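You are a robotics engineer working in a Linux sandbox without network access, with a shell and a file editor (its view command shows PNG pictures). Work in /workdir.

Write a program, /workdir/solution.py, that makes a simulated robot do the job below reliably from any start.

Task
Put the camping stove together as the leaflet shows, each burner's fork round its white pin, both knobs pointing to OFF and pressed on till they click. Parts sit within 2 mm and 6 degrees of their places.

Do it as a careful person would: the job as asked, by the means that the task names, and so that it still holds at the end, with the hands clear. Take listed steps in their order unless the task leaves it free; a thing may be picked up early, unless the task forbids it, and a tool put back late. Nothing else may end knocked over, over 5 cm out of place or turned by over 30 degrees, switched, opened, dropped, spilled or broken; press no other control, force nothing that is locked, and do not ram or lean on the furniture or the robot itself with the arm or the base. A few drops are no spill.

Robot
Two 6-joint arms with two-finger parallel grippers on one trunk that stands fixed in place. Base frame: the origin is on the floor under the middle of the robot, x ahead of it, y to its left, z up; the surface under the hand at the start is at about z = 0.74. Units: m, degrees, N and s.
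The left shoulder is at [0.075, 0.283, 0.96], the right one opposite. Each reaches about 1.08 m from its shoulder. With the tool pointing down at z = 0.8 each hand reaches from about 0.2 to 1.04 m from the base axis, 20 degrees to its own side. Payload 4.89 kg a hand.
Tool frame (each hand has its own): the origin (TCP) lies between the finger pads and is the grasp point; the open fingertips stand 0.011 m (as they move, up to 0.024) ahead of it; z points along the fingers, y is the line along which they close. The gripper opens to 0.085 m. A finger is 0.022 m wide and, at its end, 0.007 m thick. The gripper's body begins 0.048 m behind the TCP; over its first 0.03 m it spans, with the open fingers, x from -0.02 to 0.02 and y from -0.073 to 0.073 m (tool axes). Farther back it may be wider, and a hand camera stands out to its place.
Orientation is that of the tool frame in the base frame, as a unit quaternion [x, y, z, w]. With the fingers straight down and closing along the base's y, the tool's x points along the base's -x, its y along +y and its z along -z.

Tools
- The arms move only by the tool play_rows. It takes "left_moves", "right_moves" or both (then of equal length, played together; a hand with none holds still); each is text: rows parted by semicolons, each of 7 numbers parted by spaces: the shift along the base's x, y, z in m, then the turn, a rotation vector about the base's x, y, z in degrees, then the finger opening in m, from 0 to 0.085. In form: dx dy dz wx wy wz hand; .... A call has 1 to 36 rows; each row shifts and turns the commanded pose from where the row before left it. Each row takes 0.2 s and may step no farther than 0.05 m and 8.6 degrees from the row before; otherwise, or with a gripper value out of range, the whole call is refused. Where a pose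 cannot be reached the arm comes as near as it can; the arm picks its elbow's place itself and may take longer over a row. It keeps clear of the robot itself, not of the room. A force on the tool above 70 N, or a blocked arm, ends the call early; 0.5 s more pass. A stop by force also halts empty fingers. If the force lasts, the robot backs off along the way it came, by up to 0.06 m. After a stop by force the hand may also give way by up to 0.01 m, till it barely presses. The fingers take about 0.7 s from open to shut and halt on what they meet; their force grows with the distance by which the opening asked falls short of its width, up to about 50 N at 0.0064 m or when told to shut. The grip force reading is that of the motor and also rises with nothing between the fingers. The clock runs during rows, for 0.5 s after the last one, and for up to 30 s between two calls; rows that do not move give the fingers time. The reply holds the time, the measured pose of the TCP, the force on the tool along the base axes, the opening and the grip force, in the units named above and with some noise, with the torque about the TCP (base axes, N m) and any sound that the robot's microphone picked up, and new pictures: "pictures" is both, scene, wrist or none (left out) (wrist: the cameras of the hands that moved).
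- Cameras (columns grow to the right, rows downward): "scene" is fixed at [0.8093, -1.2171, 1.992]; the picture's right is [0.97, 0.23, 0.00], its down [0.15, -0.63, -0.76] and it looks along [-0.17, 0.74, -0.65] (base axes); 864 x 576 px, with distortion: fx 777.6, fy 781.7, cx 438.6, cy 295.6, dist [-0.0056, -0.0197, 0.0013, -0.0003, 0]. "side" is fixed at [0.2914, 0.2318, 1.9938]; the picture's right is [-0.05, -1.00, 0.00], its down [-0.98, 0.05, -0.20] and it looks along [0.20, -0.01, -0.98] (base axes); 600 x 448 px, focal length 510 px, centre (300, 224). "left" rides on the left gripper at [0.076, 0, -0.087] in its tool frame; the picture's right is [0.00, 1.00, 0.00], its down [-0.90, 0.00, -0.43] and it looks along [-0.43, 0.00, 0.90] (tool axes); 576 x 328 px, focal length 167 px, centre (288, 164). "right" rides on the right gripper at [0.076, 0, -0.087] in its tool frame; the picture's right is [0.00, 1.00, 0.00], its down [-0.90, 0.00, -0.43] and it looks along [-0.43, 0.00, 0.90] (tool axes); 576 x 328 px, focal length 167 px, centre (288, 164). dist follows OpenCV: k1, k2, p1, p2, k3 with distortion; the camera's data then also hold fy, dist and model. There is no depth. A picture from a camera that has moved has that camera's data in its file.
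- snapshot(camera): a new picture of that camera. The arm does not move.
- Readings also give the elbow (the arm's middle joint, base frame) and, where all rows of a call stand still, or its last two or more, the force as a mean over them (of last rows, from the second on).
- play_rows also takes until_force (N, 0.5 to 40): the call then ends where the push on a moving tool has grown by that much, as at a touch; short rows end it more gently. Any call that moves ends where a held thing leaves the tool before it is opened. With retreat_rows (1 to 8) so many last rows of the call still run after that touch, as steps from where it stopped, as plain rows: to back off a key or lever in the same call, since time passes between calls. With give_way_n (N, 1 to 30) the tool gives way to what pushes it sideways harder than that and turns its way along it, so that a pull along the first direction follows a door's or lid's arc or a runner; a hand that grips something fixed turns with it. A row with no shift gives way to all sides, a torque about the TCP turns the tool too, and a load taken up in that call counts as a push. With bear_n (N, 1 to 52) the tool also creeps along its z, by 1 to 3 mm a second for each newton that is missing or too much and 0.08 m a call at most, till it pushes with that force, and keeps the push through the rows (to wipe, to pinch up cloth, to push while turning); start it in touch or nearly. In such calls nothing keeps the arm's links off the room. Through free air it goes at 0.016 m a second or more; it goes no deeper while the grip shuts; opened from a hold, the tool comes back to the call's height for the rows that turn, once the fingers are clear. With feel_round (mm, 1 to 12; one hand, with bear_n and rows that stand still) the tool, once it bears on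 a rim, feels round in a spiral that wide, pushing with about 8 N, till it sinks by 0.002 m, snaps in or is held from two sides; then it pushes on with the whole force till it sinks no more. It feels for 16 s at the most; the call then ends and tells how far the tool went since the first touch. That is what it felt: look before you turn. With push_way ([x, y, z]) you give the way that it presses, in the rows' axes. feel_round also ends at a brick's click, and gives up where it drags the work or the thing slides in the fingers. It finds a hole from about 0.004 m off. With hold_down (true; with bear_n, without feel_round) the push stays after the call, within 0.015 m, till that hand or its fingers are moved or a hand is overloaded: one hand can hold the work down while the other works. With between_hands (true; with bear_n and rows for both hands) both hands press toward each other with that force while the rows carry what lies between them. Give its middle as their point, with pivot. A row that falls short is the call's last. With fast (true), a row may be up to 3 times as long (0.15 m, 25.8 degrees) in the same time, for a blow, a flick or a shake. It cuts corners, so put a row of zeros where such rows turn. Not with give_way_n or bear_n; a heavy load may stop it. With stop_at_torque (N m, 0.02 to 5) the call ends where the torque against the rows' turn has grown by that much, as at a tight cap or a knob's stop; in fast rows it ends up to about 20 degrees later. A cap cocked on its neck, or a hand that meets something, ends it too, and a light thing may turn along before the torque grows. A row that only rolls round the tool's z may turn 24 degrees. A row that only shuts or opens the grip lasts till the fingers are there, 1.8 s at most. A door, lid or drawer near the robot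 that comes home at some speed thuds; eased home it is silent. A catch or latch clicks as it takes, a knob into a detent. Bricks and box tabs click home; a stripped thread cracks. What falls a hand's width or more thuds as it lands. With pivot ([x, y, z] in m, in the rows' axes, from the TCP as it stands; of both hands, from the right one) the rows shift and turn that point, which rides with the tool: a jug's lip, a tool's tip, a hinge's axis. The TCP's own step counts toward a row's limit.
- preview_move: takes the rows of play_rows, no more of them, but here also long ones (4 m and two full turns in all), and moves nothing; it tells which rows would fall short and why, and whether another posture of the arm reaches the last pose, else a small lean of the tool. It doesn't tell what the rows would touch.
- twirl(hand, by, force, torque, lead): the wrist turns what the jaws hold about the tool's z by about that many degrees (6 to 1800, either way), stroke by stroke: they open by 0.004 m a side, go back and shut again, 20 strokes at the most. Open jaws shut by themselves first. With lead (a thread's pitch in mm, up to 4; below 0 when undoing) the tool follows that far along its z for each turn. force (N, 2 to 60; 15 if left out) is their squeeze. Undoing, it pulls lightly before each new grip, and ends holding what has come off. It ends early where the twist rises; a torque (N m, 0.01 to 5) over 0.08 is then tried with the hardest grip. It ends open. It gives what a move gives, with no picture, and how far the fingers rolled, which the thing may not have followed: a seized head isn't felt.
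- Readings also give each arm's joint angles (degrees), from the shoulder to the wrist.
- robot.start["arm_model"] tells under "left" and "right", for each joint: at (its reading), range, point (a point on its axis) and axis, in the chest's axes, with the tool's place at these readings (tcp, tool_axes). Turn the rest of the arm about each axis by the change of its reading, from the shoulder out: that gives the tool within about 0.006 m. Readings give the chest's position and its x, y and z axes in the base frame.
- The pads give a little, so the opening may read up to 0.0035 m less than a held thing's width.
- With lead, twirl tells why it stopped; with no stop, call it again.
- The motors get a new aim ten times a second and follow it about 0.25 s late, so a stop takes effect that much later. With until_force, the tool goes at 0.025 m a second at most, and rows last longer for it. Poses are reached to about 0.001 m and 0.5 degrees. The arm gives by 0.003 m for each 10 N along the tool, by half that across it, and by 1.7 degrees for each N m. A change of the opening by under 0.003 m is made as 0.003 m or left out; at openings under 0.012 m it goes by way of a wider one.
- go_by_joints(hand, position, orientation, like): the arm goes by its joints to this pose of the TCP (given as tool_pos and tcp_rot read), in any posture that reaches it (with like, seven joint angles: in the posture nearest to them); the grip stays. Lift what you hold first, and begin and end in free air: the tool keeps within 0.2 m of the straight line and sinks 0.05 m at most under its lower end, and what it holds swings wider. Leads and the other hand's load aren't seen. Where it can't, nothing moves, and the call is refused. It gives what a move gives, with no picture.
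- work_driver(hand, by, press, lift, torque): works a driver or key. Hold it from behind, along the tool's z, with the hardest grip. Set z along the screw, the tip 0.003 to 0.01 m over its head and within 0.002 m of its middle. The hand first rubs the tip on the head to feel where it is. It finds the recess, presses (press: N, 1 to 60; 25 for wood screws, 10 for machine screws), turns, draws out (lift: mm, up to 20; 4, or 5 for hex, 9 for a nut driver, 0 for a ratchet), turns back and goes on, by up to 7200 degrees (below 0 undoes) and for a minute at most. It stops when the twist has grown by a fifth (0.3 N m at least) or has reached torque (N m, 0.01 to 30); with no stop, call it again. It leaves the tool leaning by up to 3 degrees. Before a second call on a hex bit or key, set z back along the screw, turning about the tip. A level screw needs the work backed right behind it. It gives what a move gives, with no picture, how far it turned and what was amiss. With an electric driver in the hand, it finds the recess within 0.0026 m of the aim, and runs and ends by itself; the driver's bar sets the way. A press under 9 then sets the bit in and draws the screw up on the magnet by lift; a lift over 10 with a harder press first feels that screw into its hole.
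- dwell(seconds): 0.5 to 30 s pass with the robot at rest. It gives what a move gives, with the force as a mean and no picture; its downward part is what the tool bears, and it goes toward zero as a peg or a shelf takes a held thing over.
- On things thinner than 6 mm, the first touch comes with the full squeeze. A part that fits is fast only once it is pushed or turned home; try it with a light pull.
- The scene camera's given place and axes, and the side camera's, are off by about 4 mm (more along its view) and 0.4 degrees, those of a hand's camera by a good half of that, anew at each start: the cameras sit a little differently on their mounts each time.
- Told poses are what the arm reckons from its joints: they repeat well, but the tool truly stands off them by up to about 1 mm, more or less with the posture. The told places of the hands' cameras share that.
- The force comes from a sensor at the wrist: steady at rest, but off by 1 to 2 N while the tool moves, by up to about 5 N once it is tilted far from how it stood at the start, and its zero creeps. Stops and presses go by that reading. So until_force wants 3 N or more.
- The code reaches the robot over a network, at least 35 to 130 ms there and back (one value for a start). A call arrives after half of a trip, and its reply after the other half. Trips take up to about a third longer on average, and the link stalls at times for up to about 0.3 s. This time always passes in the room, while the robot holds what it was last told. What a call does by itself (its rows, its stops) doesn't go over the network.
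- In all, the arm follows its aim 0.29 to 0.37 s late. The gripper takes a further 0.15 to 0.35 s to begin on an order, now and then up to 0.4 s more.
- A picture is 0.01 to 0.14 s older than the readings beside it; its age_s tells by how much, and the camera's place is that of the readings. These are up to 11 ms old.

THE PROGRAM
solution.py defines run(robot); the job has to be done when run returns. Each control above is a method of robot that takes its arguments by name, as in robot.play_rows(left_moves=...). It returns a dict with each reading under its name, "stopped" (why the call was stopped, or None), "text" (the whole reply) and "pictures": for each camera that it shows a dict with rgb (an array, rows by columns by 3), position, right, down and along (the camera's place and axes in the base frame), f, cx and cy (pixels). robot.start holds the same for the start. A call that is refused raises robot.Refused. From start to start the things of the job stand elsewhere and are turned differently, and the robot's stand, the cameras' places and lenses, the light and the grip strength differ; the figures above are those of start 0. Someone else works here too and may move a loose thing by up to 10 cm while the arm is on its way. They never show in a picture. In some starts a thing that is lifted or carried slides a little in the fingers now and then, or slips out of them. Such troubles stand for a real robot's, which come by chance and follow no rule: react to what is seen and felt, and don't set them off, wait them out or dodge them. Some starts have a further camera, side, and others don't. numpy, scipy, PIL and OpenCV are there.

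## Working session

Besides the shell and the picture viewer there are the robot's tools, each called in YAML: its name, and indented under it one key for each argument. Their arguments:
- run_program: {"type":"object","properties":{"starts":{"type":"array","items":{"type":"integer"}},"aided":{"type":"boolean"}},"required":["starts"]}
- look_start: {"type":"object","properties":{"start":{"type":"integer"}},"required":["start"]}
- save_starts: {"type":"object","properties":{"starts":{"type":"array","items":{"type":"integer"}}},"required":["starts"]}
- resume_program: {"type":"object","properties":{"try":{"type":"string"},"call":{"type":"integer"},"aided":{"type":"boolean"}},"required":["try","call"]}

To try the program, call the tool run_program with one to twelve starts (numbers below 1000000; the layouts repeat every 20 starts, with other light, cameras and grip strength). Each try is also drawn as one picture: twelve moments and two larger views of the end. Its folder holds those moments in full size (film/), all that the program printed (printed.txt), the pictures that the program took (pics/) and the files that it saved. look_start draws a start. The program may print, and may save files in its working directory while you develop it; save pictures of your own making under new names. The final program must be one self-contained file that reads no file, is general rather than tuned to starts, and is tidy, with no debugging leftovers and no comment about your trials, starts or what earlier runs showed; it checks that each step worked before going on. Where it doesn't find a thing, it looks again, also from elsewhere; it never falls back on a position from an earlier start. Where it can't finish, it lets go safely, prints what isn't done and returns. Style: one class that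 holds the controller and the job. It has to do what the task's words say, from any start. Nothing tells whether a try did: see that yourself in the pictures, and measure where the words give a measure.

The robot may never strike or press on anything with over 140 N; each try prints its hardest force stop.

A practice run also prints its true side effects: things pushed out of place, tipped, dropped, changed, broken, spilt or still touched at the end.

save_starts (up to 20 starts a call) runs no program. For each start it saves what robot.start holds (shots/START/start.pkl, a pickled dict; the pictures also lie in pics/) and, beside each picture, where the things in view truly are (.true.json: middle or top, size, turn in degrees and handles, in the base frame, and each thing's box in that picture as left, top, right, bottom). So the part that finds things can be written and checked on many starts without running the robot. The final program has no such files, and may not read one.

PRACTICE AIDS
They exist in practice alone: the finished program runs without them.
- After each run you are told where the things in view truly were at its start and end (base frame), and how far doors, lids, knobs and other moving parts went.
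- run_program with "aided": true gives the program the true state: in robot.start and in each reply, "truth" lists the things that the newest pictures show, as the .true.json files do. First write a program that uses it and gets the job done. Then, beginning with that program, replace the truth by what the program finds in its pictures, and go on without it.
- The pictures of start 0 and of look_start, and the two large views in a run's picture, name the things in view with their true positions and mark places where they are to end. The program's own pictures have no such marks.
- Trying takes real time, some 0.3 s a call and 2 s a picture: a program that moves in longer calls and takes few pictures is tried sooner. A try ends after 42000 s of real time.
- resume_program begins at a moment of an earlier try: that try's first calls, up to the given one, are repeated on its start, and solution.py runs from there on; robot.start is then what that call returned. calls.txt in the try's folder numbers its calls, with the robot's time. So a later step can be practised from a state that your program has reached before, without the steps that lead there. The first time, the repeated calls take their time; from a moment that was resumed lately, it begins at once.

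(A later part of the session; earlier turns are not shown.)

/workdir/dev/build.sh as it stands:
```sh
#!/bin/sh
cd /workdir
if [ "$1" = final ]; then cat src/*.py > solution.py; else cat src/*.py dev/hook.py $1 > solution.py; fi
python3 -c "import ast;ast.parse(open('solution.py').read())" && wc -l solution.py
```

```bash
cd /workdir; cat src/b_vision.py
```

```text
# ---------------------------------------------------------------- seeing

STANDING = spread(3, 3, 0.3, 0.1, 0.1, 5)
FALLEN = spread(4, 4, 4, 10, 10, 5)


def make_view(picture, tool, opening, fix, offset):
    """A hand camera's picture, ready for measuring.

    fix corrects the camera's told pose on the hand, offset the hand's in the room.
    """
    told = shift(*picture["position"] + offset)
    told[:3, :3] = Rotation.from_matrix(
        np.c_[picture["right"], picture["down"], picture["along"]]).as_matrix()
    rgb = cv2.GaussianBlur(picture["rgb"].astype(np.float32) + 1, (0, 0), 0.6)
    grey = rgb.mean(2)
    low, high = np.percentile(grey, (50, 90))
    image = rgb / np.median(rgb[(grey >= low) & (grey <= high)], axis=0)
    view = SimpleNamespace(
        image=image, field=edge_field(image), tints=tints(image), told=told, camera=told @ fix,
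        tool=tool, focal=picture["f"], centre=np.array([picture["cx"], picture["cy"]]) - 0.5,
        clear=np.pad(np.ones(np.subtract(grey.shape, 2)), 1))
    return masked(view, carry(tool, hand_solids(opening)[[0, *range(3, 11)]]))


def masked(view, solids):
    """The view without what the convex solids hide; clear is the distance to that in pixels."""
    free = (view.clear > 0).astype(np.uint8)
    for corners in solids:
        pixels = np.round(project(view, corners)).astype(np.int32)
        cv2.fillConvexPoly(free, cv2.convexHull(pixels), 0)
    return SimpleNamespace(**{**vars(view), "clear": cv2.distanceTransform(free, cv2.DIST_L2, 3)})


def anchored(view, frame):
    """The view with its camera's pose counted in another frame."""
    return SimpleNamespace(**{**vars(view), "camera": inverse(frame) @ view.camera})


def tints(image):
    """How well each pixel shows each of the parts' colours, from 0 to 1."""
    red = np.clip(np.log(image[..., 0] / image[..., 1]) / 0.15 - 1.5, 0, 1)
    brass = np.clip(np.log(image[..., 1] / image[..., 2]) / 0.15 - 1.2, 0, 1) * (1 - red)
    black = np.clip((0.58 - image.mean(2)) / 0.16, 0, 1) * (1 - red - brass)
    return {"red": red, "brass": brass, "black": black, "steel": 1 - red - brass - 0.6 * black}


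def edge_field(image, floor=0.014):
    """Edge strength from 0 to 1, with the doubled angle of the edge's normal."""
    dx = cv2.Sobel(image, cv2.CV_32F, 1, 0, scale=1 / 8)
    dy = cv2.Sobel(image, cv2.CV_32F, 0, 1, scale=1 / 8)
    xx, yy, xy = ((a * b).mean(2) for a, b in ((dx, dx), (dy, dy), (dx, dy)))
    power = xx + yy + floor ** 2
    return np.dstack([(xx - yy) / power, 2 * xy / power])


def project(view, points):
    local = (points - view.camera[:3, 3]) @ view.camera[:3, :3]
    return view.centre + view.focal * local[..., :2] / np.maximum(local[..., 2:], 0.005)


def sample(image, pixels):
    flat = np.clip(pixels, -9, 9999).reshape(-1, 2).astype(np.float32)
    rows = np.resize(flat, (len(flat) // 1024 + 1, 1024, 2)) if len(flat) else flat[None]
    if not len(flat):
        return np.zeros(pixels.shape[:-1] + image.shape[2:])
    values = cv2.remap(image, rows, None, cv2.INTER_LINEAR)
    return values.reshape(-1, *image.shape[2:])[:len(flat)].reshape(
        pixels.shape[:-1] + image.shape[2:])


def outline(view, pose, points, tangents):
    """Pixels of edge samples and the edges' normals in the picture."""
    pixels = project(view, carry(pose, points))
    along = project(view, carry(pose, points + 0.1 * MM * tangents)) - pixels
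    along /= np.linalg.norm(along, axis=-1, keepdims=True) + 1e-12
    return pixels, along[..., ::-1] * (1, -1)


def in_sight(view, points, bodies, margin=1.5):
    """Which points are in the picture, not behind the fingers and not behind the bodies."""
    seen = sample(view.clear, project(view, points)) > margin
    lengths = np.r_[np.arange(1.2, 12, 0.6), np.arange(12, 90, 1.5)] * MM
    for shape, pose in bodies:
        start = carry(inverse(pose), points)
        ray = carry(inverse(pose), view.camera[:3, 3]) - start
        ray /= np.linalg.norm(ray, axis=1, keepdims=True)
        near = np.flatnonzero(seen & (np.linalg.norm(np.cross(start, ray), axis=1) < 0.1))
        rays = start[near, None] + lengths[:, None] * ray[near, None]
        seen[near] = ~inside(shape, rays).any(1)
    return seen


def edges_in_sight(view, shape, pose, covers=()):
    """Which edge samples show in the picture; of a black part only its outline does."""
    seen = in_sight(view, carry(pose, shape.points), [(shape, pose), *covers])
    if shape.colour == "black":
        ray = shape.points - carry(inverse(pose), view.camera[:3, 3])
        ray /= np.linalg.norm(ray, axis=1, keepdims=True)
        beyond = shape.points[:, None] + np.arange(1.5, 9)[:, None] * MM * ray[:, None]
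        seen &= ~inside(shape, beyond).any(1)
    return seen


def agreement(field, pixels, normals):
    doubled = np.stack([normals[..., 0] ** 2 - normals[..., 1] ** 2,
                        2 * normals[..., 0] * normals[..., 1]], -1)
    return (sample(field, pixels) * doubled).sum(-1)


def evenly(chosen, most):
    index = np.flatnonzero(chosen)
    return index[np.linspace(0, len(index) - 1, min(len(index), most)).astype(int)]


def search(view, shape, pose, grid, frame=None, chosen=None, covers=(), keep=1):
    """The poses on a grid of steps (axis: values, about frame) that agree best with the edges."""
    frame = pose if frame is None else frame
    if chosen is None:
        chosen = edges_in_sight(view, shape, pose, covers)
    index = evenly(chosen, 320)
    if not len(index):
        return [pose]
    steps = np.array(list(itertools.product(*(grid.get(axis, [0.0]) for axis in range(6)))))
    poses = frame @ nudge(steps) @ inverse(frame) @ pose
    field = view.field * (view.clear[..., None] > 1.5)
    scores = np.concatenate([
        agreement(field, *outline(view, poses[i:i + 500], shape.points[index],
                                  shape.tangents[index])).mean(1)
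        for i in range(0, len(poses), 500)])
    cells = np.array(np.unravel_index(np.arange(len(steps)),
                                      [len(grid.get(axis, [0])) for axis in range(6)])).T
    best = []
    for _ in range(keep):
        top = scores.argmax()
        best.append(poses[top])
        scores[abs(cells - cells[top]).max(1) <= 1] = -1
    return best


def find_edges(view, pixels, normals, stroke, reach):
    """Offset along each normal to the edge or stroke that is there, and its strength."""
    offsets = np.arange(-reach - 1.75, reach + 1.76, 0.25)
    profile = sample(view.image, pixels[:, None] + offsets[:, None] * normals[:, None])
    grey = profile.mean(2)
    contrast = np.where(stroke[:, None], (grey[:, 12:] + grey[:, :-12]) / 2 - grey[:, 6:-6],
                        np.sqrt(((profile[:, 9:-3] - profile[:, 3:-9]) ** 2).mean(2)))
    before, here, after = contrast[:, :-2], contrast[:, 1:-1], contrast[:, 2:]
    offsets = offsets[7:-7]
    merit = here * ((here >= before) & (here > after)) * np.exp(-0.7 * (offsets / reach) ** 2)
    pick = np.arange(len(pixels)), merit.argmax(1)
    bend = np.minimum(before[pick] - 2 * here[pick] + after[pick], -1e-9)
    fraction = np.clip(0.5 * (before[pick] - after[pick]) / bend, -0.5, 0.5)
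    strength = np.where(merit[pick] > 0, here[pick], 0)
    return offsets[pick[1]] + 0.25 * fraction, strength ** 2 / (strength ** 2 + 0.035 ** 2)


def misfit(view, shape, seen, poses, reach):
    """Offsets to the picture's edges, their strengths, and how the further poses change them."""
    pixels, normals = outline(view, poses[0], shape.points[seen], shape.tangents[seen])
    offsets, strength = find_edges(view, pixels, normals, shape.stroke[seen], reach)
    changes = ((project(view, carry(poses[1:], shape.points[seen])) - pixels) * normals).sum(2).T
    support = np.maximum(agreement(view.field, pixels, normals), 0)
    return offsets, strength, changes, np.where(shape.stroke[seen], strength, support)


def fit(views, shape, pose, doubt, frame=None, covers=(), chosen=True, reaches=(3, 2, 1.5, 1.5)):
    """Draws a pose onto the pictures' edges; doubt is the spread of the given pose, about frame.

    Returns the pose, the share of its edges that are in sight, the share of these that were
    found (match), and the weight matrix of the measurement.
    """
    frame = pose if frame is None else frame
    hold = inverse(frame) @ pose
    step = np.zeros(6)
    for round_, reach in enumerate(reaches):
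        if round_ % 2 == 0:
            seen = np.array([chosen & edges_in_sight(view, shape, pose, covers) for view in views])
            if seen.sum() < 12:
                return SimpleNamespace(pose=pose, match=0.0, share=0.0, weight=np.zeros((6, 6)))
        poses = frame @ nudge(step + 1e-5 * np.eye(7, 6, -1)) @ hold
        offsets, strength, changes, support = map(np.concatenate, zip(*(
            misfit(view, shape, mask, poses, reach) for view, mask in zip(views, seen)
            if mask.any())))
        slope, change = changes / 1e-5, np.zeros(6)
        for scale in (reach / 2, reach / 3, reach / 4, reach / 4):
            weights = strength / (1 + ((offsets - slope @ change) / scale) ** 2) / 0.8 ** 2
            weight = slope.T @ (weights[:, None] * slope)
            change = np.linalg.solve(weight + np.diag(doubt ** -2.0),
                                     slope.T @ (weights * offsets) - step / doubt ** 2)
        step = step + change
        pose = frame @ nudge(step) @ hold
    match = np.mean(support * np.exp(-0.5 * ((offsets - slope @ change) / 0.7) ** 2))
    return SimpleNamespace(pose=pose, match=match, share=seen.mean(), weight=weight)


def from_above(view, z, centre, span, cell=2 * MM):
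    """The picture laid out on the level plane at z."""
    xs, ys = (np.arange(middle - span, middle + span, cell) for middle in centre[:2])
    pixels = project(view, np.dstack([*np.meshgrid(xs, ys), np.full((len(ys), len(xs)), z)]))
    field = edge_field(sample(view.image, pixels)) * (sample(view.clear, pixels) > 2)[..., None]
    return SimpleNamespace(xs=xs, ys=ys, z=z, cell=cell, pixels=pixels,
                           field=cv2.GaussianBlur(field.astype(np.float32), (0, 0), 0.7))


def correlate(layer, points, values, cell):
    """For each cell of the layer, the mean of value times layer at the points round that cell."""
    cells = np.round(points[:, :2] / cell).astype(int)
    half = abs(cells).max()
    kernel = np.zeros((2 * half + 1, 2 * half + 1), np.float32)
    np.add.at(kernel, (cells[:, 1] + half, cells[:, 0] + half), values / len(points))
    return cv2.filter2D(layer.astype(np.float32), -1, kernel, borderType=cv2.BORDER_CONSTANT)


def sweep(plane, shape, foot_z, yaws=(0,), bonus=0, count=3):
    """Upright poses, best first, whose edges near the plane show best in it."""
    flat = (abs(shape.points[:, 2] + foot_z - plane.z) < 4.5 * MM) & ~shape.stroke & ~shape.key
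    found = []
    for yaw in yaws:
        pose = turn("z", yaw)
        angle = 2 * np.arctan2(*carry(pose, shape.tangents[flat])[:, 1::-1].T)
        score = bonus - sum(
            correlate(plane.field[..., channel], carry(pose, shape.points[flat]), wave, plane.cell)
            for channel, wave in enumerate((np.cos(angle), np.sin(angle))))
        for _ in range(count):
            row, column = np.unravel_index(score.argmax(), score.shape)
            found.append((score[row, column],
                          shift(plane.xs[column], plane.ys[row], foot_z) @ pose))
            cv2.circle(score, (int(column), int(row)), int(0.015 / plane.cell), -1.0, -1)
    return [pose for _, pose in sorted(found, key=lambda entry: -entry[0])[:count]]


def sighting(views, shape, seen, covers=()):
    """A fit, scored from 0 to 1 by its edges and its colour."""
    skin = carry(seen.pose, shape.skin)
    tint = np.concatenate([
        sample(view.tints[shape.colour], project(view, skin[in_sight(view, skin, covers)]))
        for view in views])
    factors = 1.5 * tint.sum() / max(len(tint), 1), seen.share / 0.25
    return SimpleNamespace(shape=shape, pose=seen.pose,
                           score=seen.match * np.minimum(factors, 1).prod())


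def pointing(view, knob):
    """The knob's pose, turned half round if its white pointer shows at the other end."""
    ends = carry(knob, [[(side * x * MM, 0, 27 * MM) for x in (4, 6, 8)] for side in (1, -1)])
    pointer, tail = sample(view.image, project(view, ends))[..., 1].mean(1)
    return knob if pointer > tail else knob @ turn("z", 180)


def measure(views, shape, pose, doubt, covers=()):
    """The sighting of a part near the given pose, whatever its turn about its own axis."""
    starts = [pose]
    if shape.period:
        turns = np.arange(0, shape.period, 1.2 * MM / shape.radius / DEG) * DEG
        pose = fit(views, shape, pose, doubt * (1, 1, 1, 1, 1, 0.02), chosen=~shape.key,
                   covers=covers, reaches=(2, 1.5)).pose
        starts = [pose, *search(views[0], shape, pose, {5: turns}, chosen=shape.key, keep=3)]
    if shape is KNOB:
        starts = [pointing(views[0], pose) for pose in starts]
    best = max((fit(views, shape, pose, doubt, covers=covers) for pose in starts),
               key=lambda seen: seen.match)
    return sighting(views, shape, best, covers)


def measure_upright(view, shape, pose, table):
    """The sighting of a part that stands on the light table near the given pose."""
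    steps = np.arange(-12, 13, 1.5) * MM
    pose = raised(upright(pose), table)
    pose = search(view, shape, pose, {0: steps, 1: steps},
                  chosen=~shape.key & edges_in_sight(view, shape, pose))[0]
    seen = measure([view], shape, pose, STANDING)
    around = carry(seen.pose, circle(shape.radius / MM + 8, 0)[:, :3] * MM)
    dark = sample(view.tints["black"], project(view, around[in_sight(view, around, [])]))
    seen.score *= min(1.5 * (1 - dark.sum() / max(len(dark), 1)), 1)
    return seen


def hints(view, shapes, foot_z, centre, span, count=6):
    """Shapes and upright poses within span of a centre where such a part may be."""
    plane = from_above(view, foot_z + 14 * MM, centre, span)
    layers = {colour: sample(tint, plane.pixels) for colour, tint in view.tints.items()}
    return [(shape, pose) for shape in shapes for pose in sweep(
        plane, shape, foot_z, count=count,
        bonus=0.5 * correlate(layers[shape.colour], shape.skin, 1, plane.cell))]


def attitudes(shape):
    """Ways in which a fallen part may lie, evenly spread, as poses about its middle."""
    count = int(4 * np.pi / min(8 * MM / shape.radius, 0.3) ** 2)
    tilts = np.arccos(np.linspace(1, -1, count)) / DEG
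    return [turn("z", 137.5 * index) @ turn("y", tilt) @ shift(0, 0, -shape.height / 2)
            for index, tilt in enumerate(tilts) if tilt <= shape.most_tilt]


def knob_sightings(views, places):
    """Knobs in any attitude among the places, scored by how well they cover the red there."""
    redness = np.mean([sample(view.tints["red"], project(view, places)) for view in views], 0)
    centre = np.average(places, 0, redness ** 6 + 1e-9)
    grid = np.dstack(np.meshgrid(*[np.arange(-40, 40)] * 2))
    frames = [(project(view, centre),
               0.8 * MM * view.focal / np.linalg.norm(view.camera[:3, 3] - centre))
              for view in views]
    reds, clear = np.swapaxes([
        [sample(layer, middle + cell * grid) for layer in (view.tints["red"], view.clear)]
        for view, (middle, cell) in zip(views, frames)], 0, 1)

    def sighted(pose):
        drawn = np.zeros(reds.shape, np.float32)
        for (view, (middle, cell), image), solid in itertools.product(
                zip(views, frames, drawn), KNOB_SOLIDS):
            cells = (project(view, carry(pose, solid)) - middle) / cell + 40
            cv2.fillConvexPoly(image, cv2.convexHull(np.round(16 * cells).astype(np.int32)), 1,
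                               shift=4)
        overlap = np.minimum(drawn, reds)[clear > 0].sum() / max(
            np.maximum(drawn, reds)[clear > 0].sum(), 500)
        return SimpleNamespace(shape=KNOB, pose=pose, score=overlap ** 4)

    found = [sighted(shift(*centre) @ pose @ turn("z", 50 * index))
             for index, pose in enumerate(attitudes(KNOB) * 2)]
    found = sorted(found, key=lambda seen: -seen.score)[:12]
    random = np.random.default_rng(0)
    for size in np.geomspace(1, 0.08, 160):
        steps = nudge(size * random.normal(size=(12, 6)) * spread(2, 2, 2, 8, 8, 30))
        found = [max(seen, sighted(seen.pose @ shift(0, 0, 0.01) @ step @ shift(0, 0, -0.01)),
                     key=lambda seen: seen.score) for seen, step in zip(found, steps)]
    return found


def rummage(views, shape, spot, covers=()):
    """Sightings of a part that lies in any attitude near a spot on its ground."""
    steps = np.arange(-21, 22, 3) * MM
    offsets = np.array(list(itertools.product(steps, steps, steps)))
    centre = shift(*spot) @ shift(0, 0, shape.height / 2 + 18 * MM)
    if shape is KNOB:
        return knob_sightings(views, spot + (0, 0, 0.02) + offsets)
    fields = [cv2.GaussianBlur(view.field * (view.clear[..., None] > 1.5), (0, 0), 0.8)
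              for view in views]
    guesses = []
    for pose in centre @ attitudes(shape):
        score = np.zeros(len(offsets))
        for view, field in zip(views, fields):
            index = evenly(~shape.key & edges_in_sight(view, shape, pose), 40)
            if len(index):
                normals = outline(view, pose, shape.points[index], shape.tangents[index])[1]
                edges, skin = (project(view, carry(pose, points) + offsets[:, None])
                               for points in (shape.points[index], shape.skin[::4]))
                score += (agreement(field, edges, normals).mean(1)
                          + 0.3 * sample(view.tints[shape.colour], skin).mean(1))
        score[carry(pose, shape.hull)[:, 2].min() + offsets[:, 2] < spot[2] - 4 * MM] = 0
        guesses.append((score.max(), shift(*offsets[score.argmax()]) @ pose))
    guesses = sorted(guesses, key=lambda guess: -guess[0])[:10]
    return [measure(views, shape, pose, FALLEN, covers) for _, pose in guesses]


def convincing(seen):
    """Whether a sighting scores well enough; any dark patch looks a little like a burner top."""
    return seen.score > (0.5 if seen.shape.kind == "burner top" else 0.35)


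def distinct(sightings):
    """The convincing sightings, best first, without those that overlap a better one."""
    best = []
    for seen in sorted(filter(convincing, sightings), key=lambda seen: -seen.score):
        if all(apart(seen.pose, other.pose) > 0.8 * (seen.shape.radius + other.shape.radius)
               for other in best):
            best.append(seen)
    return best


def in_hand(view, shape, held):
    """The fit of a held part, which may have slid between the pads; poses in the tool frame."""
    pads = view.tool @ shift(0, 0, 0.015)
    doubt = spread(2, 0.4, 1.5, 3 if shape.kind == "drip ring" else 0.5, 3, 1.5)
    steps = np.arange(-8, 9, 2) * MM
    starts = [view.tool @ held, *search(view, shape, view.tool @ held, {
        0: steps, 2: steps, 4: np.arange(-18, 19, 3) * DEG}, frame=pads, keep=2)]
    slid = max((fit([view], shape, pose, doubt, frame=pads) for pose in starts),
               key=lambda seen: seen.match)
    still = fit([view], shape, view.tool @ held, spread(0.6, 0.7, 0.3, 0.15, 0.3, 0.3), frame=pads)
    best = slid if slid.match > still.match + 0.1 else still
    return SimpleNamespace(pose=inverse(view.tool) @ best.pose, match=best.match,
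                           slid=best is slid)


def hand_eye(sightings, stove):
    """The camera's correction and the stove's pose that best explain fits from several views."""
    noise = np.diag(spread(0.3, 0.3, 0.3, 0.08, 0.08, 0.08) ** 2)
    roots = [np.linalg.cholesky(inverse(inverse(seen.weight + np.eye(6)) + noise)).T
             for _, seen in sightings]

    def errors(guess):
        fix, pose = nudge(guess[:6]), stove @ nudge(guess[6:])
        return np.concatenate([guess[:6] / spread(4, 4, 4, 0.4, 0.4, 0.4)] + [
            root @ step_of(inverse(seen.pose) @ view.camera @ inverse(view.told @ fix) @ pose)
            for root, (view, seen) in zip(roots, sightings)])

    best = least_squares(errors, np.zeros(12), loss="soft_l1", x_scale=MM).x
    return nudge(best[:6]), stove @ nudge(best[6:])
```

```bash
cd /workdir; cat src/c_plan.py; cat dev/hook.py dev/inject1.py
```

```text
# ---------------------------------------------------------------- grasps and room

def grasps(shape):
    """Ways to hold a part from above.

    tool is the tool's pose in the part's frame, rest the part's pose when it is let go.
    """
    radius = shape.radius / MM
    # Each hold: the fingertips' frame, the width between the pads, the opening to come with.
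    if shape.kind == "drip ring":
        holds = [(shift(0, side * (radius - 0.8) * MM, 15 * MM) @ turn("x", -21 * side)
                  @ shift(0, 0, -depth * MM), 3.5, 14, cost)
                 for side in (-1, 1) for depth, cost in ((9.5, 0), (6.5, 8))]
    elif shape.kind == "burner base":
        holds = [(shift(0, 0, 7 * MM) @ turn("z", 180 + angle), 2 * radius, 2 * radius + 12,
                  abs(angle) / 150) for angle in (0, -20, 20, -40, 40, -140, 140, -160, 160, 180)]
    elif shape.kind == "pan support":
        holds = [(shift(47 * MM, 0, 38 * MM) @ turn("z", angle), 4.7, 18, angle / 90)
                 for angle in (0, 180)]
    elif shape.kind == "gas knob":
        holds = [(shift(0, 0, 16.5 * MM) @ turn("z", angle), 8.8, 22, 0) for angle in (0, 180)]
    else:
        holds = [(shift(0, 0, 3 * MM), 2 * radius, 2 * radius + 12, 0)]
    return [SimpleNamespace(
        tool=tips @ shift(0, 0, 9 * MM * abs(np.sin(lean * DEG))) @ turn("y", lean) @ POINT_DOWN
        @ shift(0, 0, -tip_length(width * MM)),
        rest=np.eye(4), width=width * MM, opening=opening * MM, cost=cost + abs(lean) / 12)
        for tips, width, opening, cost in holds for lean in (0, -10, 10, -20, 20)]


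def waist_grasps(shape):
    """Ways to hold a small part across its waist from any side, so as to stand it up.

    Where the hand cannot lean far enough, the part is let go at a tilt from which it tips upright.
    """
    if shape.radius > 0.035:
        return []
    radius, z = shape.waist
    holds = [(turn("z", angle), 2 * radius) for angle in range(0, shape.period or 1, 15)
             if shape is KNOB or abs(wrap(angle, 180)) <= 45]
    if shape.kind == "burner base":
        holds += [(shift(6 * MM) @ turn("z", angle), 2 * radius + 12) for angle in (90, -90)]
    found = []
    for (frame, width), lean, (aside, depth) in itertools.product(
            holds, range(-120, 121, 15), ((0, 7), (0, 3), (-5, 4), (5, 4), (-9, 3), (9, 3))):
        frame = shift(0, 0, z * MM) @ frame
        tool = frame @ turn("y", lean) @ POINT_DOWN @ shift(
            aside * MM, 0, depth * MM - tip_length(width * MM))
        tilt = 0.76 * max(abs(lean) - 30, 0)
        rest = frame @ turn("y", -np.sign(lean) * tilt) @ inverse(frame)
        lowest = carry(rest, np.vstack([shape.hull, carry(tool, hand_points(width * MM))
                                        - (0, 0, 2 * MM)]))[:, 2].min()
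        found.append(SimpleNamespace(
            tool=tool, rest=shift(0, 0, -lowest) @ rest, width=width * MM,
            opening=min(width + 16, 85) * MM,
            cost=2 + (tilt / 30) ** 2 + (aside / 5) ** 2 + (7 - depth) / 4))
    return found


def way_out(tool):
    """The steepest direction in which open fingers can leave what lies between them."""
    way = np.array([0, 0, 1]) - tool[2, 1] * tool[:3, 1]
    return way / np.linalg.norm(way)


def alike(shape, pose):
    """The poses in which a part lies just as it does in this one."""
    return np.array([pose @ turn("z", angle) for angle in range(0, 360, shape.period or 15)])


@functools.cache
def hand_points(opening):
    """Points on the edges of the hand's pieces, in the tool frame."""
    share = np.linspace(0, 1, 4)[:, None]
    edges = [(a, a ^ bit) for a in range(8) for bit in (1, 2, 4) if a < a ^ bit]
    points = [piece[a] + share * (piece[b] - piece[a])
              for piece in hand_solids(opening) for a, b in edges]
    return np.unique(np.round(np.vstack(points), 4), axis=0)


def arm_points(base, tools, points):
    """The points as each tool pose carries them, and with them the underside of the wrist."""
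    heading = posture(base, tools)[1] * DEG
    across = np.stack([-np.sin(heading), np.cos(heading), 0 * heading], -1)
    link = np.cross(tools[..., :3, 2], across)
    outer = tools[..., :3, 3] - WRIST_LENGTH * tools[..., :3, 2]
    middle = outer - 0.1 * link / np.linalg.norm(link, axis=-1, keepdims=True)
    inner = middle + 0.127 * np.sign(base[1]) * across
    underside = np.vstack([circle(42, -42)[::6, :3], (0, 0, -60)]) * MM
    return np.concatenate([carry(tools, points)] + [
        joint[..., None, :] + underside for joint in (outer, middle, inner)], -2)


MARGINS = np.array([2, 6, 10, 16]) * MM
MAP_CORNER, MAP_CELL, MAP_SIZE = np.array([0.0, -0.9]), 2 * MM, (700, 900)


def relief(stove, bodies):
    """Maps of the highest thing near each spot, one for each of the margins."""
    heights = np.zeros(MAP_SIZE, np.float32)
    body = np.round((carry(stove, STOVE_BODY)[:, :2] - MAP_CORNER) / MAP_CELL).astype(np.int32)
    cv2.fillConvexPoly(heights, cv2.convexHull(body[:, ::-1]), float(stove[2, 3]))
    for shape, pose in [(STOVE, stove), *bodies]:
        points = carry(pose, shape.hull)
        np.maximum.at(heights, map_cells(points), points[:, 2])
    return [cv2.dilate(heights, cv2.getStructuringElement(
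        cv2.MORPH_ELLIPSE, (2 * round(margin / MAP_CELL) + 1,) * 2)) for margin in MARGINS]


def map_cells(points):
    cells = np.round((points[..., :2] - MAP_CORNER) / MAP_CELL).astype(int)
    return tuple(np.moveaxis(np.clip(cells, 0, np.subtract(MAP_SIZE, 1)), -1, 0))


def crowding(maps, stove, points):
    """Cost of each set of points for coming near to things, or to where the leaflet may lean."""
    cells = map_cells(points)
    cost = sum(weight * (points[..., 2] < heights[cells] + margin / 3).any(-1)
               for weight, heights, margin in zip((30, 4, 1.5, 0.5), maps, MARGINS))
    x, y, z = np.moveaxis(carry(inverse(stove), points), -1, 0)
    cost += 30 * (z.min(-1) < -0.5 * MM - PLATE_HEIGHT)
    depth = np.minimum(x - 0.105 - 0.7 * (z + PLATE_HEIGHT), np.minimum(0.36 - abs(y), 0.22 - z))
    return cost + np.maximum(depth.max(-1), 0) / 0.01


def posture(base, tools):
    """How far the wrist is from the arm's base axis, and where the arm's plane heads."""
    wrist = tools[..., :2, 3] - WRIST_LENGTH * tools[..., :2, 2] - base[:2]
    distance = np.linalg.norm(wrist, axis=-1)
    offset = np.sign(base[1]) * np.arcsin(0.134 / np.maximum(distance, 0.14))
    return distance, (np.arctan2(wrist[..., 1], wrist[..., 0]) + offset) / DEG


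def wrist_roll(base, tools):
    """The tool's turn about the vertical, counted on within the range of the last joint."""
    heading = posture(base, tools)[1]
    return heading + wrap(yaw_of(tools @ POINT_DOWN) - heading)


def strain(base, tools):
    """Cost of tool poses for being near to the arm's limits or having the camera face back."""
    distance, heading = posture(base, tools)
    yaw = wrist_roll(base, tools)
    other_shoulder = posture(base * (1, -0.82, 1) + (0.11, 0, 0), tools)[0]
    return (np.maximum(0.34 - distance, 0) ** 2 / 0.03 ** 2
            + np.maximum(0.3 - other_shoulder, 0) ** 2 / 0.03 ** 2
            + np.maximum(distance - 0.83, 0) ** 2 / 0.03 ** 2 + (distance - 0.55) ** 2 / 0.5 ** 2
            + np.maximum(abs(yaw - heading) - 150, 0) ** 2 / 10 ** 2 + (yaw / 110) ** 2
            + np.maximum(tilt_of(tools @ POINT_DOWN) - 30, 0) ** 3 / 18 ** 3)


def glide(base, start, goal, stride, swing):
    """Tool poses from start to goal, one a row, that keep the wrist off the arm's base."""
    yaws = wrist_roll(base, np.array([start, goal]))
    leans = [turn("z", -yaw)[:3, :3] @ pose[:3, :3] for yaw, pose in zip(yaws, (start, goal))]
    tip = Rotation.from_matrix(leans[1] @ leans[0].T).as_rotvec()
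    way = goal[:3, 3] - start[:3, 3]
    degrees = abs(yaws[1] - yaws[0]) + np.linalg.norm(tip) / DEG
    count = int(max(np.linalg.norm(way) / stride, degrees / swing)) + 1
    nearest = np.minimum(posture(base, np.array([start, goal]))[0], 0.34)
    poses = []
    for share in np.arange(1, count + 1) / count:
        pose = turn("z", yaws[0] + share * (yaws[1] - yaws[0])) @ nudge([0, 0, 0, *share * tip])
        pose[:3, :3] = pose[:3, :3] @ leans[0]
        pose[:3, 3] = start[:3, 3] + share * way
        outward = pose[:2, 3] - WRIST_LENGTH * pose[:2, 2] - base[:2]
        lack = nearest[0] + share * (nearest[1] - nearest[0]) - np.linalg.norm(outward)
        pose[:2, 3] += max(lack, 0) * outward / np.linalg.norm(outward)
        poses.append(pose)
    return poses


def path(base, waypoints, stride=0.04, swing=8, pause=1):
    """Tool poses, one a row, through the waypoints, with a pause at each."""
    poses = [waypoints[0]]
    for goal in waypoints[1:]:
        poses += glide(base, poses[-1], goal, stride, swing) + [goal] * pause
    return poses


def rows_of(poses, opening):
    """The rows that lead through the poses, from the first one on."""
    rows = []
    for before, after in zip(poses, poses[1:]):
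        swing = Rotation.from_matrix(after[:3, :3] @ before[:3, :3].T).as_rotvec(degrees=True)
        rows.append(" ".join(f"{value:.6f}" for value in (
            *(after[:3, 3] - before[:3, 3]), *swing, opening)))
    return rows


def within_reach(base, tool):
    """The tool pose, shifted along the arm if the wrist would be too near or too far."""
    wrist = tool[:2, 3] - WRIST_LENGTH * tool[:2, 2] - base[:2]
    distance = np.linalg.norm(wrist)
    return shift(*wrist * (np.clip(distance, 0.35, 0.85) / distance - 1)) @ tool


def free_table(stove, pose):
    """Whether a part could lie there: neither under the stove nor where the leaflet stands."""
    x, y = (inverse(stove) @ pose)[:2, 3]
    return -0.4 < x < 0.34 and abs(y) < 0.7 and (x < -0.135 or abs(y) > 0.205)


def ground(stove, points):
    """The height of what is under each point: the stove's plate or the table."""
    x, y, _ = np.moveaxis(carry(inverse(stove), points), -1, 0)
    return stove[2, 3] - PLATE_HEIGHT * ((abs(x + 0.021) > 0.104) | (abs(y) > 0.195))


def credence(seen, stove, bodies, heights):
    """How well a sighting agrees with lying on something and in nothing, from 0 to 1."""
    hull = carry(seen.pose, seen.shape.hull)
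    floor = ground(stove, hull)
    gap = max((floor - hull[:, 2]).max(),
              (hull[:, 2] - np.maximum(heights[map_cells(hull)], floor)).min())
    radius, z = seen.shape.waist
    core = carry(seen.pose, circle(radius - 2.5, z)[:, :3] * MM)
    clash = np.any([inside(shape, carry(inverse(pose), core)) for shape, pose in bodies], 0).mean()
    return (np.exp(-(max(gap - 2 * MM, 0) / (5 * MM)) ** 2) * (1 - clash) ** 2
            * (1 - tilt_of(seen.pose) / 1500))


# ================================================================ development hook
import pickle as _pickle, functools as _ft, time as _time
np.set_printoptions(precision=1, suppress=True, linewidth=200)
_LOG = []
import builtins as _b
_TR = open('trace.txt', 'w')
def print(*a, **k):
    _b.print(*a, **k, file=_TR, flush=True)
    if str(a[0]).startswith(('The stove', 'Not done', 'Stopped')): _b.print(*a)
_NAME = {id(s): n for n, s, _ in STEPS}
_NAME[id(SUPPORT)] = 'pan support'; _NAME[id(KNOB)] = 'gas knob'
def _p(T): return '(%.1f %.1f %.1f y%.1f t%.1f)' % (*T[:3, 3] * 1000, yaw_of(T), tilt_of(T))
def _d(T): d = step_of(T); return str(np.r_[d[:3] / MM, d[3:] / DEG])
class _Robot:
    def __init__(s, r): s.r = r; s.start = r.start; s.Refused = r.Refused; s.n = 0; s.last = r.start; s.pics = 0
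    def __getattr__(s, name):
        f = getattr(s.r, name)
        def call(**kw):
            r = f(**kw); s.n += 1
            if name == 'preview_move':
                if 'short' in r['text']: print('   #%d preview' % s.n, r['text'][:200])
                return r
            s.last = r
            if r.get('pictures'): s.pics += 1
            if r.get('heard'): print('   #%d heard' % s.n, r['heard'])
            if r['stopped'] and 'as much as was asked' not in r['stopped']: print('   #%d STOP' % s.n, r['stopped'])
            if 'bear_n' in kw: print('   #%d' % s.n, [l for l in r['text'].split('\n') if not l.startswith(('left_', 'right_', 'chest', 'time', 'truth'))][:4], [(r[h + '_tool_pos'], r[h + '_contact_force']) for h in HANDS if h + '_moves' in kw])
            return r
        return call
def _truth(job, name, near):
    T = [t for t in job.robot.last.get('truth') or [] if t['name'] == name]
    if not T: return ''
    t = min(T, key=lambda t: np.linalg.norm(np.subtract(t['centre'], near[:3, 3])))
    return ' TRUE %s y%s t%s z%s' % (t['centre'], t['yaw'], t['tilt'], t['foot_top_z'][0])
_CTX = []
def _wrap(owner, name, after=None, before=None):
    f = getattr(owner, name) if owner else globals()[name]
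    @_ft.wraps(f)
    def g(*a, **k):
        if before: before(*a, **k)
        _CTX.append(name)
        try: r = f(*a, **k)
        finally: _CTX.pop()
        if after: after(r, *a, **k)
        return r
    if owner: setattr(owner, name, g)
    else: globals()[name] = g
_JOB = [None]
_mv = make_view
def make_view(picture, tool, opening, fix, offset):
    v = _mv(picture, tool, opening, fix, offset); j = _JOB[0]
    if j:
        v.index = len(_LOG)
        _LOG.append(dict(picture={**picture, 'rgb': None}, png=cv2.imencode('.png', picture['rgb'])[1], tool=tool, opening=opening, fix=fix, offset=offset, stove=j.stove, table=j.table,
                         seated={k: p for k, (s, p) in j.seated.items()}, ctx=list(_CTX), part=getattr(j, '_part', None), call=j.robot.n, truth=j.robot.last.get('truth'), notes={}))
    return v
_S = StoveAssembly
def _n(j): return '#%d v%d' % (j.robot.n, len(_LOG) - 1)
def _begin(j, name, *a, **k): j._part = name; print('==', name, _n(j), 't=%.0f' % j.reading['time'])
_wrap(_S, 'install', before=_begin)
def _moved(r, j, hand, *goals, **k):
    if r and goals and 'until_force' not in k and np.linalg.norm(j.tool(hand)[:3, 3] - goals[-1][:3, 3]) > 0.003:
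        print('   SHORT', _n(j), hand, _p(j.tool(hand) @ POINT_DOWN), _p(goals[-1] @ POINT_DOWN), [l for l in j.reading['text'].split('\n') if 'short' in l])
_wrap(_S, 'move', _moved)
_wrap(_S, 'close_in', lambda r, j, v, p: print('  stove', _n(j), _p(r.pose), 'm%.2f s%.2f' % (r.match, r.share)))
_wrap(_S, 'calibrate', lambda r, j, h: print(' calibrated', h, _d(j.fix[h]), j.offset[h] * 1000, _p(j.stove)))
_wrap(_S, 'follow_stove', lambda r, j, *a, **k: print('  follow', _n(j), _p(j.stove)))
def _scan(r, j, v, c, span):
    _LOG[v.index]['notes']['scan'] = (c, span)
    print('  scan', _n(j), '; '.join('%s %.2f (%.0f %.0f y%.0f)' % (_NAME[id(s.shape)].replace('burner ', '').replace('large ', 'L').replace('small ', 'S').replace(' ring', '').replace('pan ', '').replace('gas ', ''), s.score, *s.pose[:2, 3] * 1000, yaw_of(s.pose)) for s in j.loose if abs(s.pose[:2, 3] - c[:2]).max() < span))
_wrap(_S, 'scan', _scan)
_wrap(_S, 'plan', lambda r, j, seen, *a, **k: print('  plan', _n(j), r and '%s cost %.1f take %s put %s w%.0f rest %.0f' % (r.hand, r.cost, _p(r.take @ POINT_DOWN), _p(j.stove @ r.seat @ r.grasp.tool @ POINT_DOWN), r.grasp.width * 1000, tilt_of(r.seat))))
def _mu(r, v, shape, pose, **k):
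    if _CTX and _CTX[-1] == 'grip':
        _LOG[v.index]['notes']['upright'] = r.pose
        print('  close', _n(_JOB[0]), _p(r.pose), 'score %.2f' % r.score, _truth(_JOB[0], _NAME[id(shape)], r.pose))
_wrap(None, 'measure_upright', lambda r, *a, **k: _mu(r, *a[:3]))
def _ih(r, v, shape, held, *a, **k):
    _LOG[v.index]['notes']['held'] = (held, r.pose); pads = shift(0, 0, 0.015)
    print('  held', _n(_JOB[0]), _d(inverse(pads) @ r.pose @ inverse(held) @ pads), 'm%.2f' % r.match, 'SLID' * bool(r.slid), _p(v.tool @ r.pose), _truth(_JOB[0], _NAME[id(shape)], v.tool))
_wrap(None, 'in_hand', _ih)
_wrap(_S, 'grip', lambda r, j, seen, plan: print('  grip', _n(j), r is not None, 'gap %.1f' % (j.gap(plan.hand) * 1000)))
_wrap(_S, 'lift', lambda r, j, plan, h: r or print('  LIFT failed', _n(j), 'gap %.1f' % (j.gap(plan.hand) * 1000)))
_wrap(_S, 'lower', lambda r, j, hand, z, *a, **k: print('  down', _n(j), r, '%.1f' % ((j.tool(hand)[2, 3] - z) * 1000), j.reading[hand + '_contact_force']))
_wrap(_S, 'place', lambda r, j, shape, plan, *a, **k: print('  place', _n(j), r, 'gap %.1f' % (j.gap(plan.hand) * 1000), _p(j.tool(plan.hand) @ POINT_DOWN)))
_wrap(_S, 'let_go', lambda r, j, plan: None, before=lambda j, plan: abs(j.reading[plan.hand + '_contact_force'][2]) > 12 and print('  loaded let_go', j.reading[plan.hand + '_contact_force']))
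def _ms(r, views, shape, pose, *a, **k):
    if _CTX and _CTX[-1] == 'sits':
        j = _JOB[0]; _LOG[views[-1].index]['notes']['seat'] = (_NAME[id(shape)], pose, r.pose)
        print('  sits?', _n(j), _NAME[id(shape)], len(views), _d(nudge([0,0,0,0,0,yaw_of(pose)*DEG]) @ inverse(pose) @ r.pose @ nudge([0,0,0,0,0,-yaw_of(pose)*DEG])), 'score %.2f' % r.score, _truth(j, _NAME[id(shape)], j.stove @ pose))
_wrap(None, 'measure', _ms)
_wrap(_S, 'sits', lambda r, j, name, *a: r or print('  NOT SITTING', name, _n(j)))
def _mo(r, j, views, shape, spot):
    _LOG[views[-1].index]['notes'].setdefault('make_out', []).append((_NAME[id(shape)], [v.index for v in views], spot, r.pose, r.score, [(_NAME[id(s.shape)], s.pose) for s in j.loose]))
    print('  make_out', _n(j), len(views), _NAME[id(shape)], _p(r.pose), 'score %.2f' % r.score, _truth(j, _NAME[id(shape)], r.pose) if len(views) > 1 else '')
_wrap(_S, 'make_out', _mo)
_wrap(_S, 'hunt', lambda r, j, shape, near: print('  FOUND', _n(j), _NAME[id(shape)], _p(r.pose), 'score %.2f' % r.score, 'stands' * j.stands(r).__int__(), 'rel', (inverse(j.stove) @ r.pose)[:3, 3] * 1000, _truth(j, _NAME[id(shape)], r.pose)), before=lambda j, shape, near: print('  HUNT', _n(j), _NAME[id(shape)], near * 1000))
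_wrap(_S, 'set_aside', before=lambda j, seen: print('  ASIDE', _n(j), _NAME[id(seen.shape)]))
_wrap(_S, 'review', before=lambda j: print(' review', _n(j)))
def run(robot):
    t0 = _time.time(); c0 = _time.process_time()
    job = _JOB[0] = StoveAssembly(_Robot(robot))
    try: job.run()
    finally:
        _pickle.dump(_LOG, open('log.pkl', 'wb'))
        print('calls', job.robot.n, 'pictures', job.robot.pics, 'time', job.reading['time'], 'real %.0f cpu %.0f' % (_time.time() - t0, _time.process_time() - c0))

# practice only: opens the fingers on the way to the seat at a few steps, to exercise the recovery
import random as _random
_place = StoveAssembly.place
def _place_dropping(job, shape, plan, held):
    if not hasattr(job, '_rng'):
        job._rng = _random.Random(int(1e4 * sum(job.robot.start['left_tool_pos'])))
        job._drops = set(job._rng.sample([n for n, _, _ in STEPS], 3))
    if job._part not in job._drops:
        return _place(job, shape, plan, held)
    job._drops.remove(job._part)
    hand = plan.hand
    way = job.route(hand, shift(0, 0, 0.008 + HOVER[shape.kind] * MM) @ job.stove @ plan.seat @ inverse(held), load=carry(held, shape.hull))
    poses = path(job.base[hand], [job.tool(hand), *way], 0.04)
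    k = job._rng.randint(len(poses) // 3, len(poses) - 2)
    poses = poses + poses[-1:] * 4
    rows = rows_of(poses[:k + 1], 0) + rows_of(poses[k:k + 5], plan.grasp.opening + 0.01)
    for first in range(0, len(rows), 36):
        job.reading = job.robot.play_rows(**{hand + '_moves': ';'.join(rows[first:first + 36])}, pictures='none')
    job.move(hand, opening=plan.grasp.opening + 0.01, wait=3)
    print('  DROP', _n(job), _NAME[id(shape)], 'row', k, 'of', len(poses) - 5, _p(poses[k] @ POINT_DOWN))
    return False
StoveAssembly.place = _place_dropping
```

```bash
cd /workdir; cp -r src dev/src_v4; sh dev/build.sh final; cat dev/t18.py; cat dev/sum.sh; cat dev/vt.py
```

```text
1515 solution.py
exec(open('/workdir/dev/vt.py').read())
import re
for name,L in runs(*sys.argv[1:]):
    T0=[t for e in L for t in e['truth'] or [] if t['name']=='camping stove']
    S=true_stove(T0[:1]); 
    print(name,'stove',S[:2,3]*1000, 'end',true_stove(T0[-1:])[:2,3]*1000, T0[-1]['yaw'])
    for n,sh,seat in STEPS[:8]:
        G=(S@seat)[:3,3]; hist=[]
        for i,e in enumerate(L):
            for t in e['truth'] or []:
                if t['name']==n:
                    P=true_pose(t)[:3,3]
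                    if np.linalg.norm(P-G)<0.006:
                        d=tuple(np.round((P-G)[:2]*1000).astype(int).tolist())
                        if not hist or hist[-1][1]!=d: hist.append((i,d))
        if hist and max(np.hypot(*h[1]) for h in hist)>1.5: print('   ',n,hist)
#!/bin/sh
# dev/sum.sh RUN : notable lines of each try
cd /workdir/runs
for d in $(ls -d $1_* | sort -V); do echo "## $d $(tail -1 $d/trace.txt)"; grep -E "STOP|SHORT|NOT SIT|FOUND|ASIDE|LIFT|Stopped|Not done|loaded|grip .* False|down .* False|place .* False|plan .* None|DROP" $d/trace.txt | cut -c1-${2:-170} | sed 's/; the commanded pose is now the measured one//' | head -${3:-14}; done
import sys,glob,pickle,time,json
sys.path.insert(0,'/workdir/dev')
from tools import load,sheet
exec(''.join(open(f).read() for f in sorted(glob.glob('/workdir/src/*.py'))))
np.set_printoptions(precision=2,suppress=True,linewidth=170)
def toolpose(pos,q):
    T=shift(*pos); T[:3,:3]=Rotation.from_quat(q).as_matrix(); return T
def V(p,fix=np.eye(4)):
    v=make_view(p,toolpose(p['tool_pos'],p['tcp_rot']),p['opening'],fix,np.zeros(3)); v.rgb=p['rgb']; return v
def draw(v,items,around=None,r=None,size=400,covers=()):
    if around is None: s=r or 2; M=np.array([[s,0,(s-1)/2],[0,s,(s-1)/2]],float); sz=(int(576*s),int(328*s))
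    else:
        uv=project(v,np.array(around)); z=(np.array(around)-v.camera[:3,3])@v.camera[:3,2]
        s=size/2/(r*v.focal/max(z,0.02)); M=np.array([[s,0,size/2-s*uv[0]],[0,s,size/2-s*uv[1]]]); sz=(size,size)
    im=cv2.warpAffine(np.clip(255*(np.clip(v.image,0,9)/1.35)**0.8,0,255).astype(np.uint8),M,sz,flags=cv2.INTER_CUBIC)
    m=cv2.warpAffine((v.clear<1).astype(np.uint8),M,sz)
    im[cv2.morphologyEx(m,cv2.MORPH_GRADIENT,np.ones((2,2)))>0]=(0,120,255)
    cols=[(0,255,0),(255,0,255),(0,255,255),(255,255,0)]
    for i,(sh,pose) in enumerate(items):
        P=carry(pose,sh.points); seen=in_sight(v,P,[(sh,pose),*covers])
        for q in project(v,P[seen])*s+M[:,2]:
            cv2.circle(im,(int(q[0]*16),int(q[1]*16)),13,cols[i%4],-1,cv2.LINE_AA,4)
    return np.ascontiguousarray(im[::-1,::-1])
def mounts(S): return [(MOUNTS[k],S@shift(0,y*MM,0)) for k,y in BURNER_Y.items()]
def show(d): return np.r_[d[:3]/MM,d[3:]/DEG]
from lay import things
SHAPE={n:s for n,s,_ in STEPS}; SHAPE['pan support']=SUPPORT; SHAPE['gas knob']=KNOB
def true_pose(t):
    sh=SHAPE[t['name']]; c=np.array(t['centre'][:2]); yaw=t['yaw']
    if sh.kind=='burner base': yaw-=90; c=c-0.006*np.array([np.cos(yaw*DEG),np.sin(yaw*DEG)])
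    if sh.kind=='gas knob': yaw+=90
    if sh.kind=='pan support': yaw+=45
    return shift(*c,t['foot_top_z'][0])@turn('z',yaw)
def start_view(i,h):
    s=pickle.load(open(f'/workdir/shots/{i}/start.pkl','rb'))
    v=make_view(s['pictures'][h],toolpose(s[h+'_tool_pos'],s[h+'_tcp_rot']),s[h+'_opening'],np.eye(4),np.zeros(3)); v.rgb=s['pictures'][h]['rgb']; return v
def true_stove(T):
    t=[t for t in T if t['name']=='camping stove'][0]
    return shift(t['centre'][0]+0.013,t['centre'][1],0.81)
def LV(e,fix=None):
    p=dict(e['picture']); p['rgb']=cv2.imdecode(e['png'],1)
    v=make_view(p,e['tool'],e['opening'],e['fix'] if fix is None else fix,e.get('offset',np.zeros(3))); v.rgb=p['rgb']; return v
def runs(*pats):
    return [(d.split('/')[-1],pickle.load(open(d+'/log.pkl','rb'))) for p in pats for d in sorted(glob.glob(f'/workdir/runs/{p}*')) if glob.glob(d+'/log.pkl')]
```

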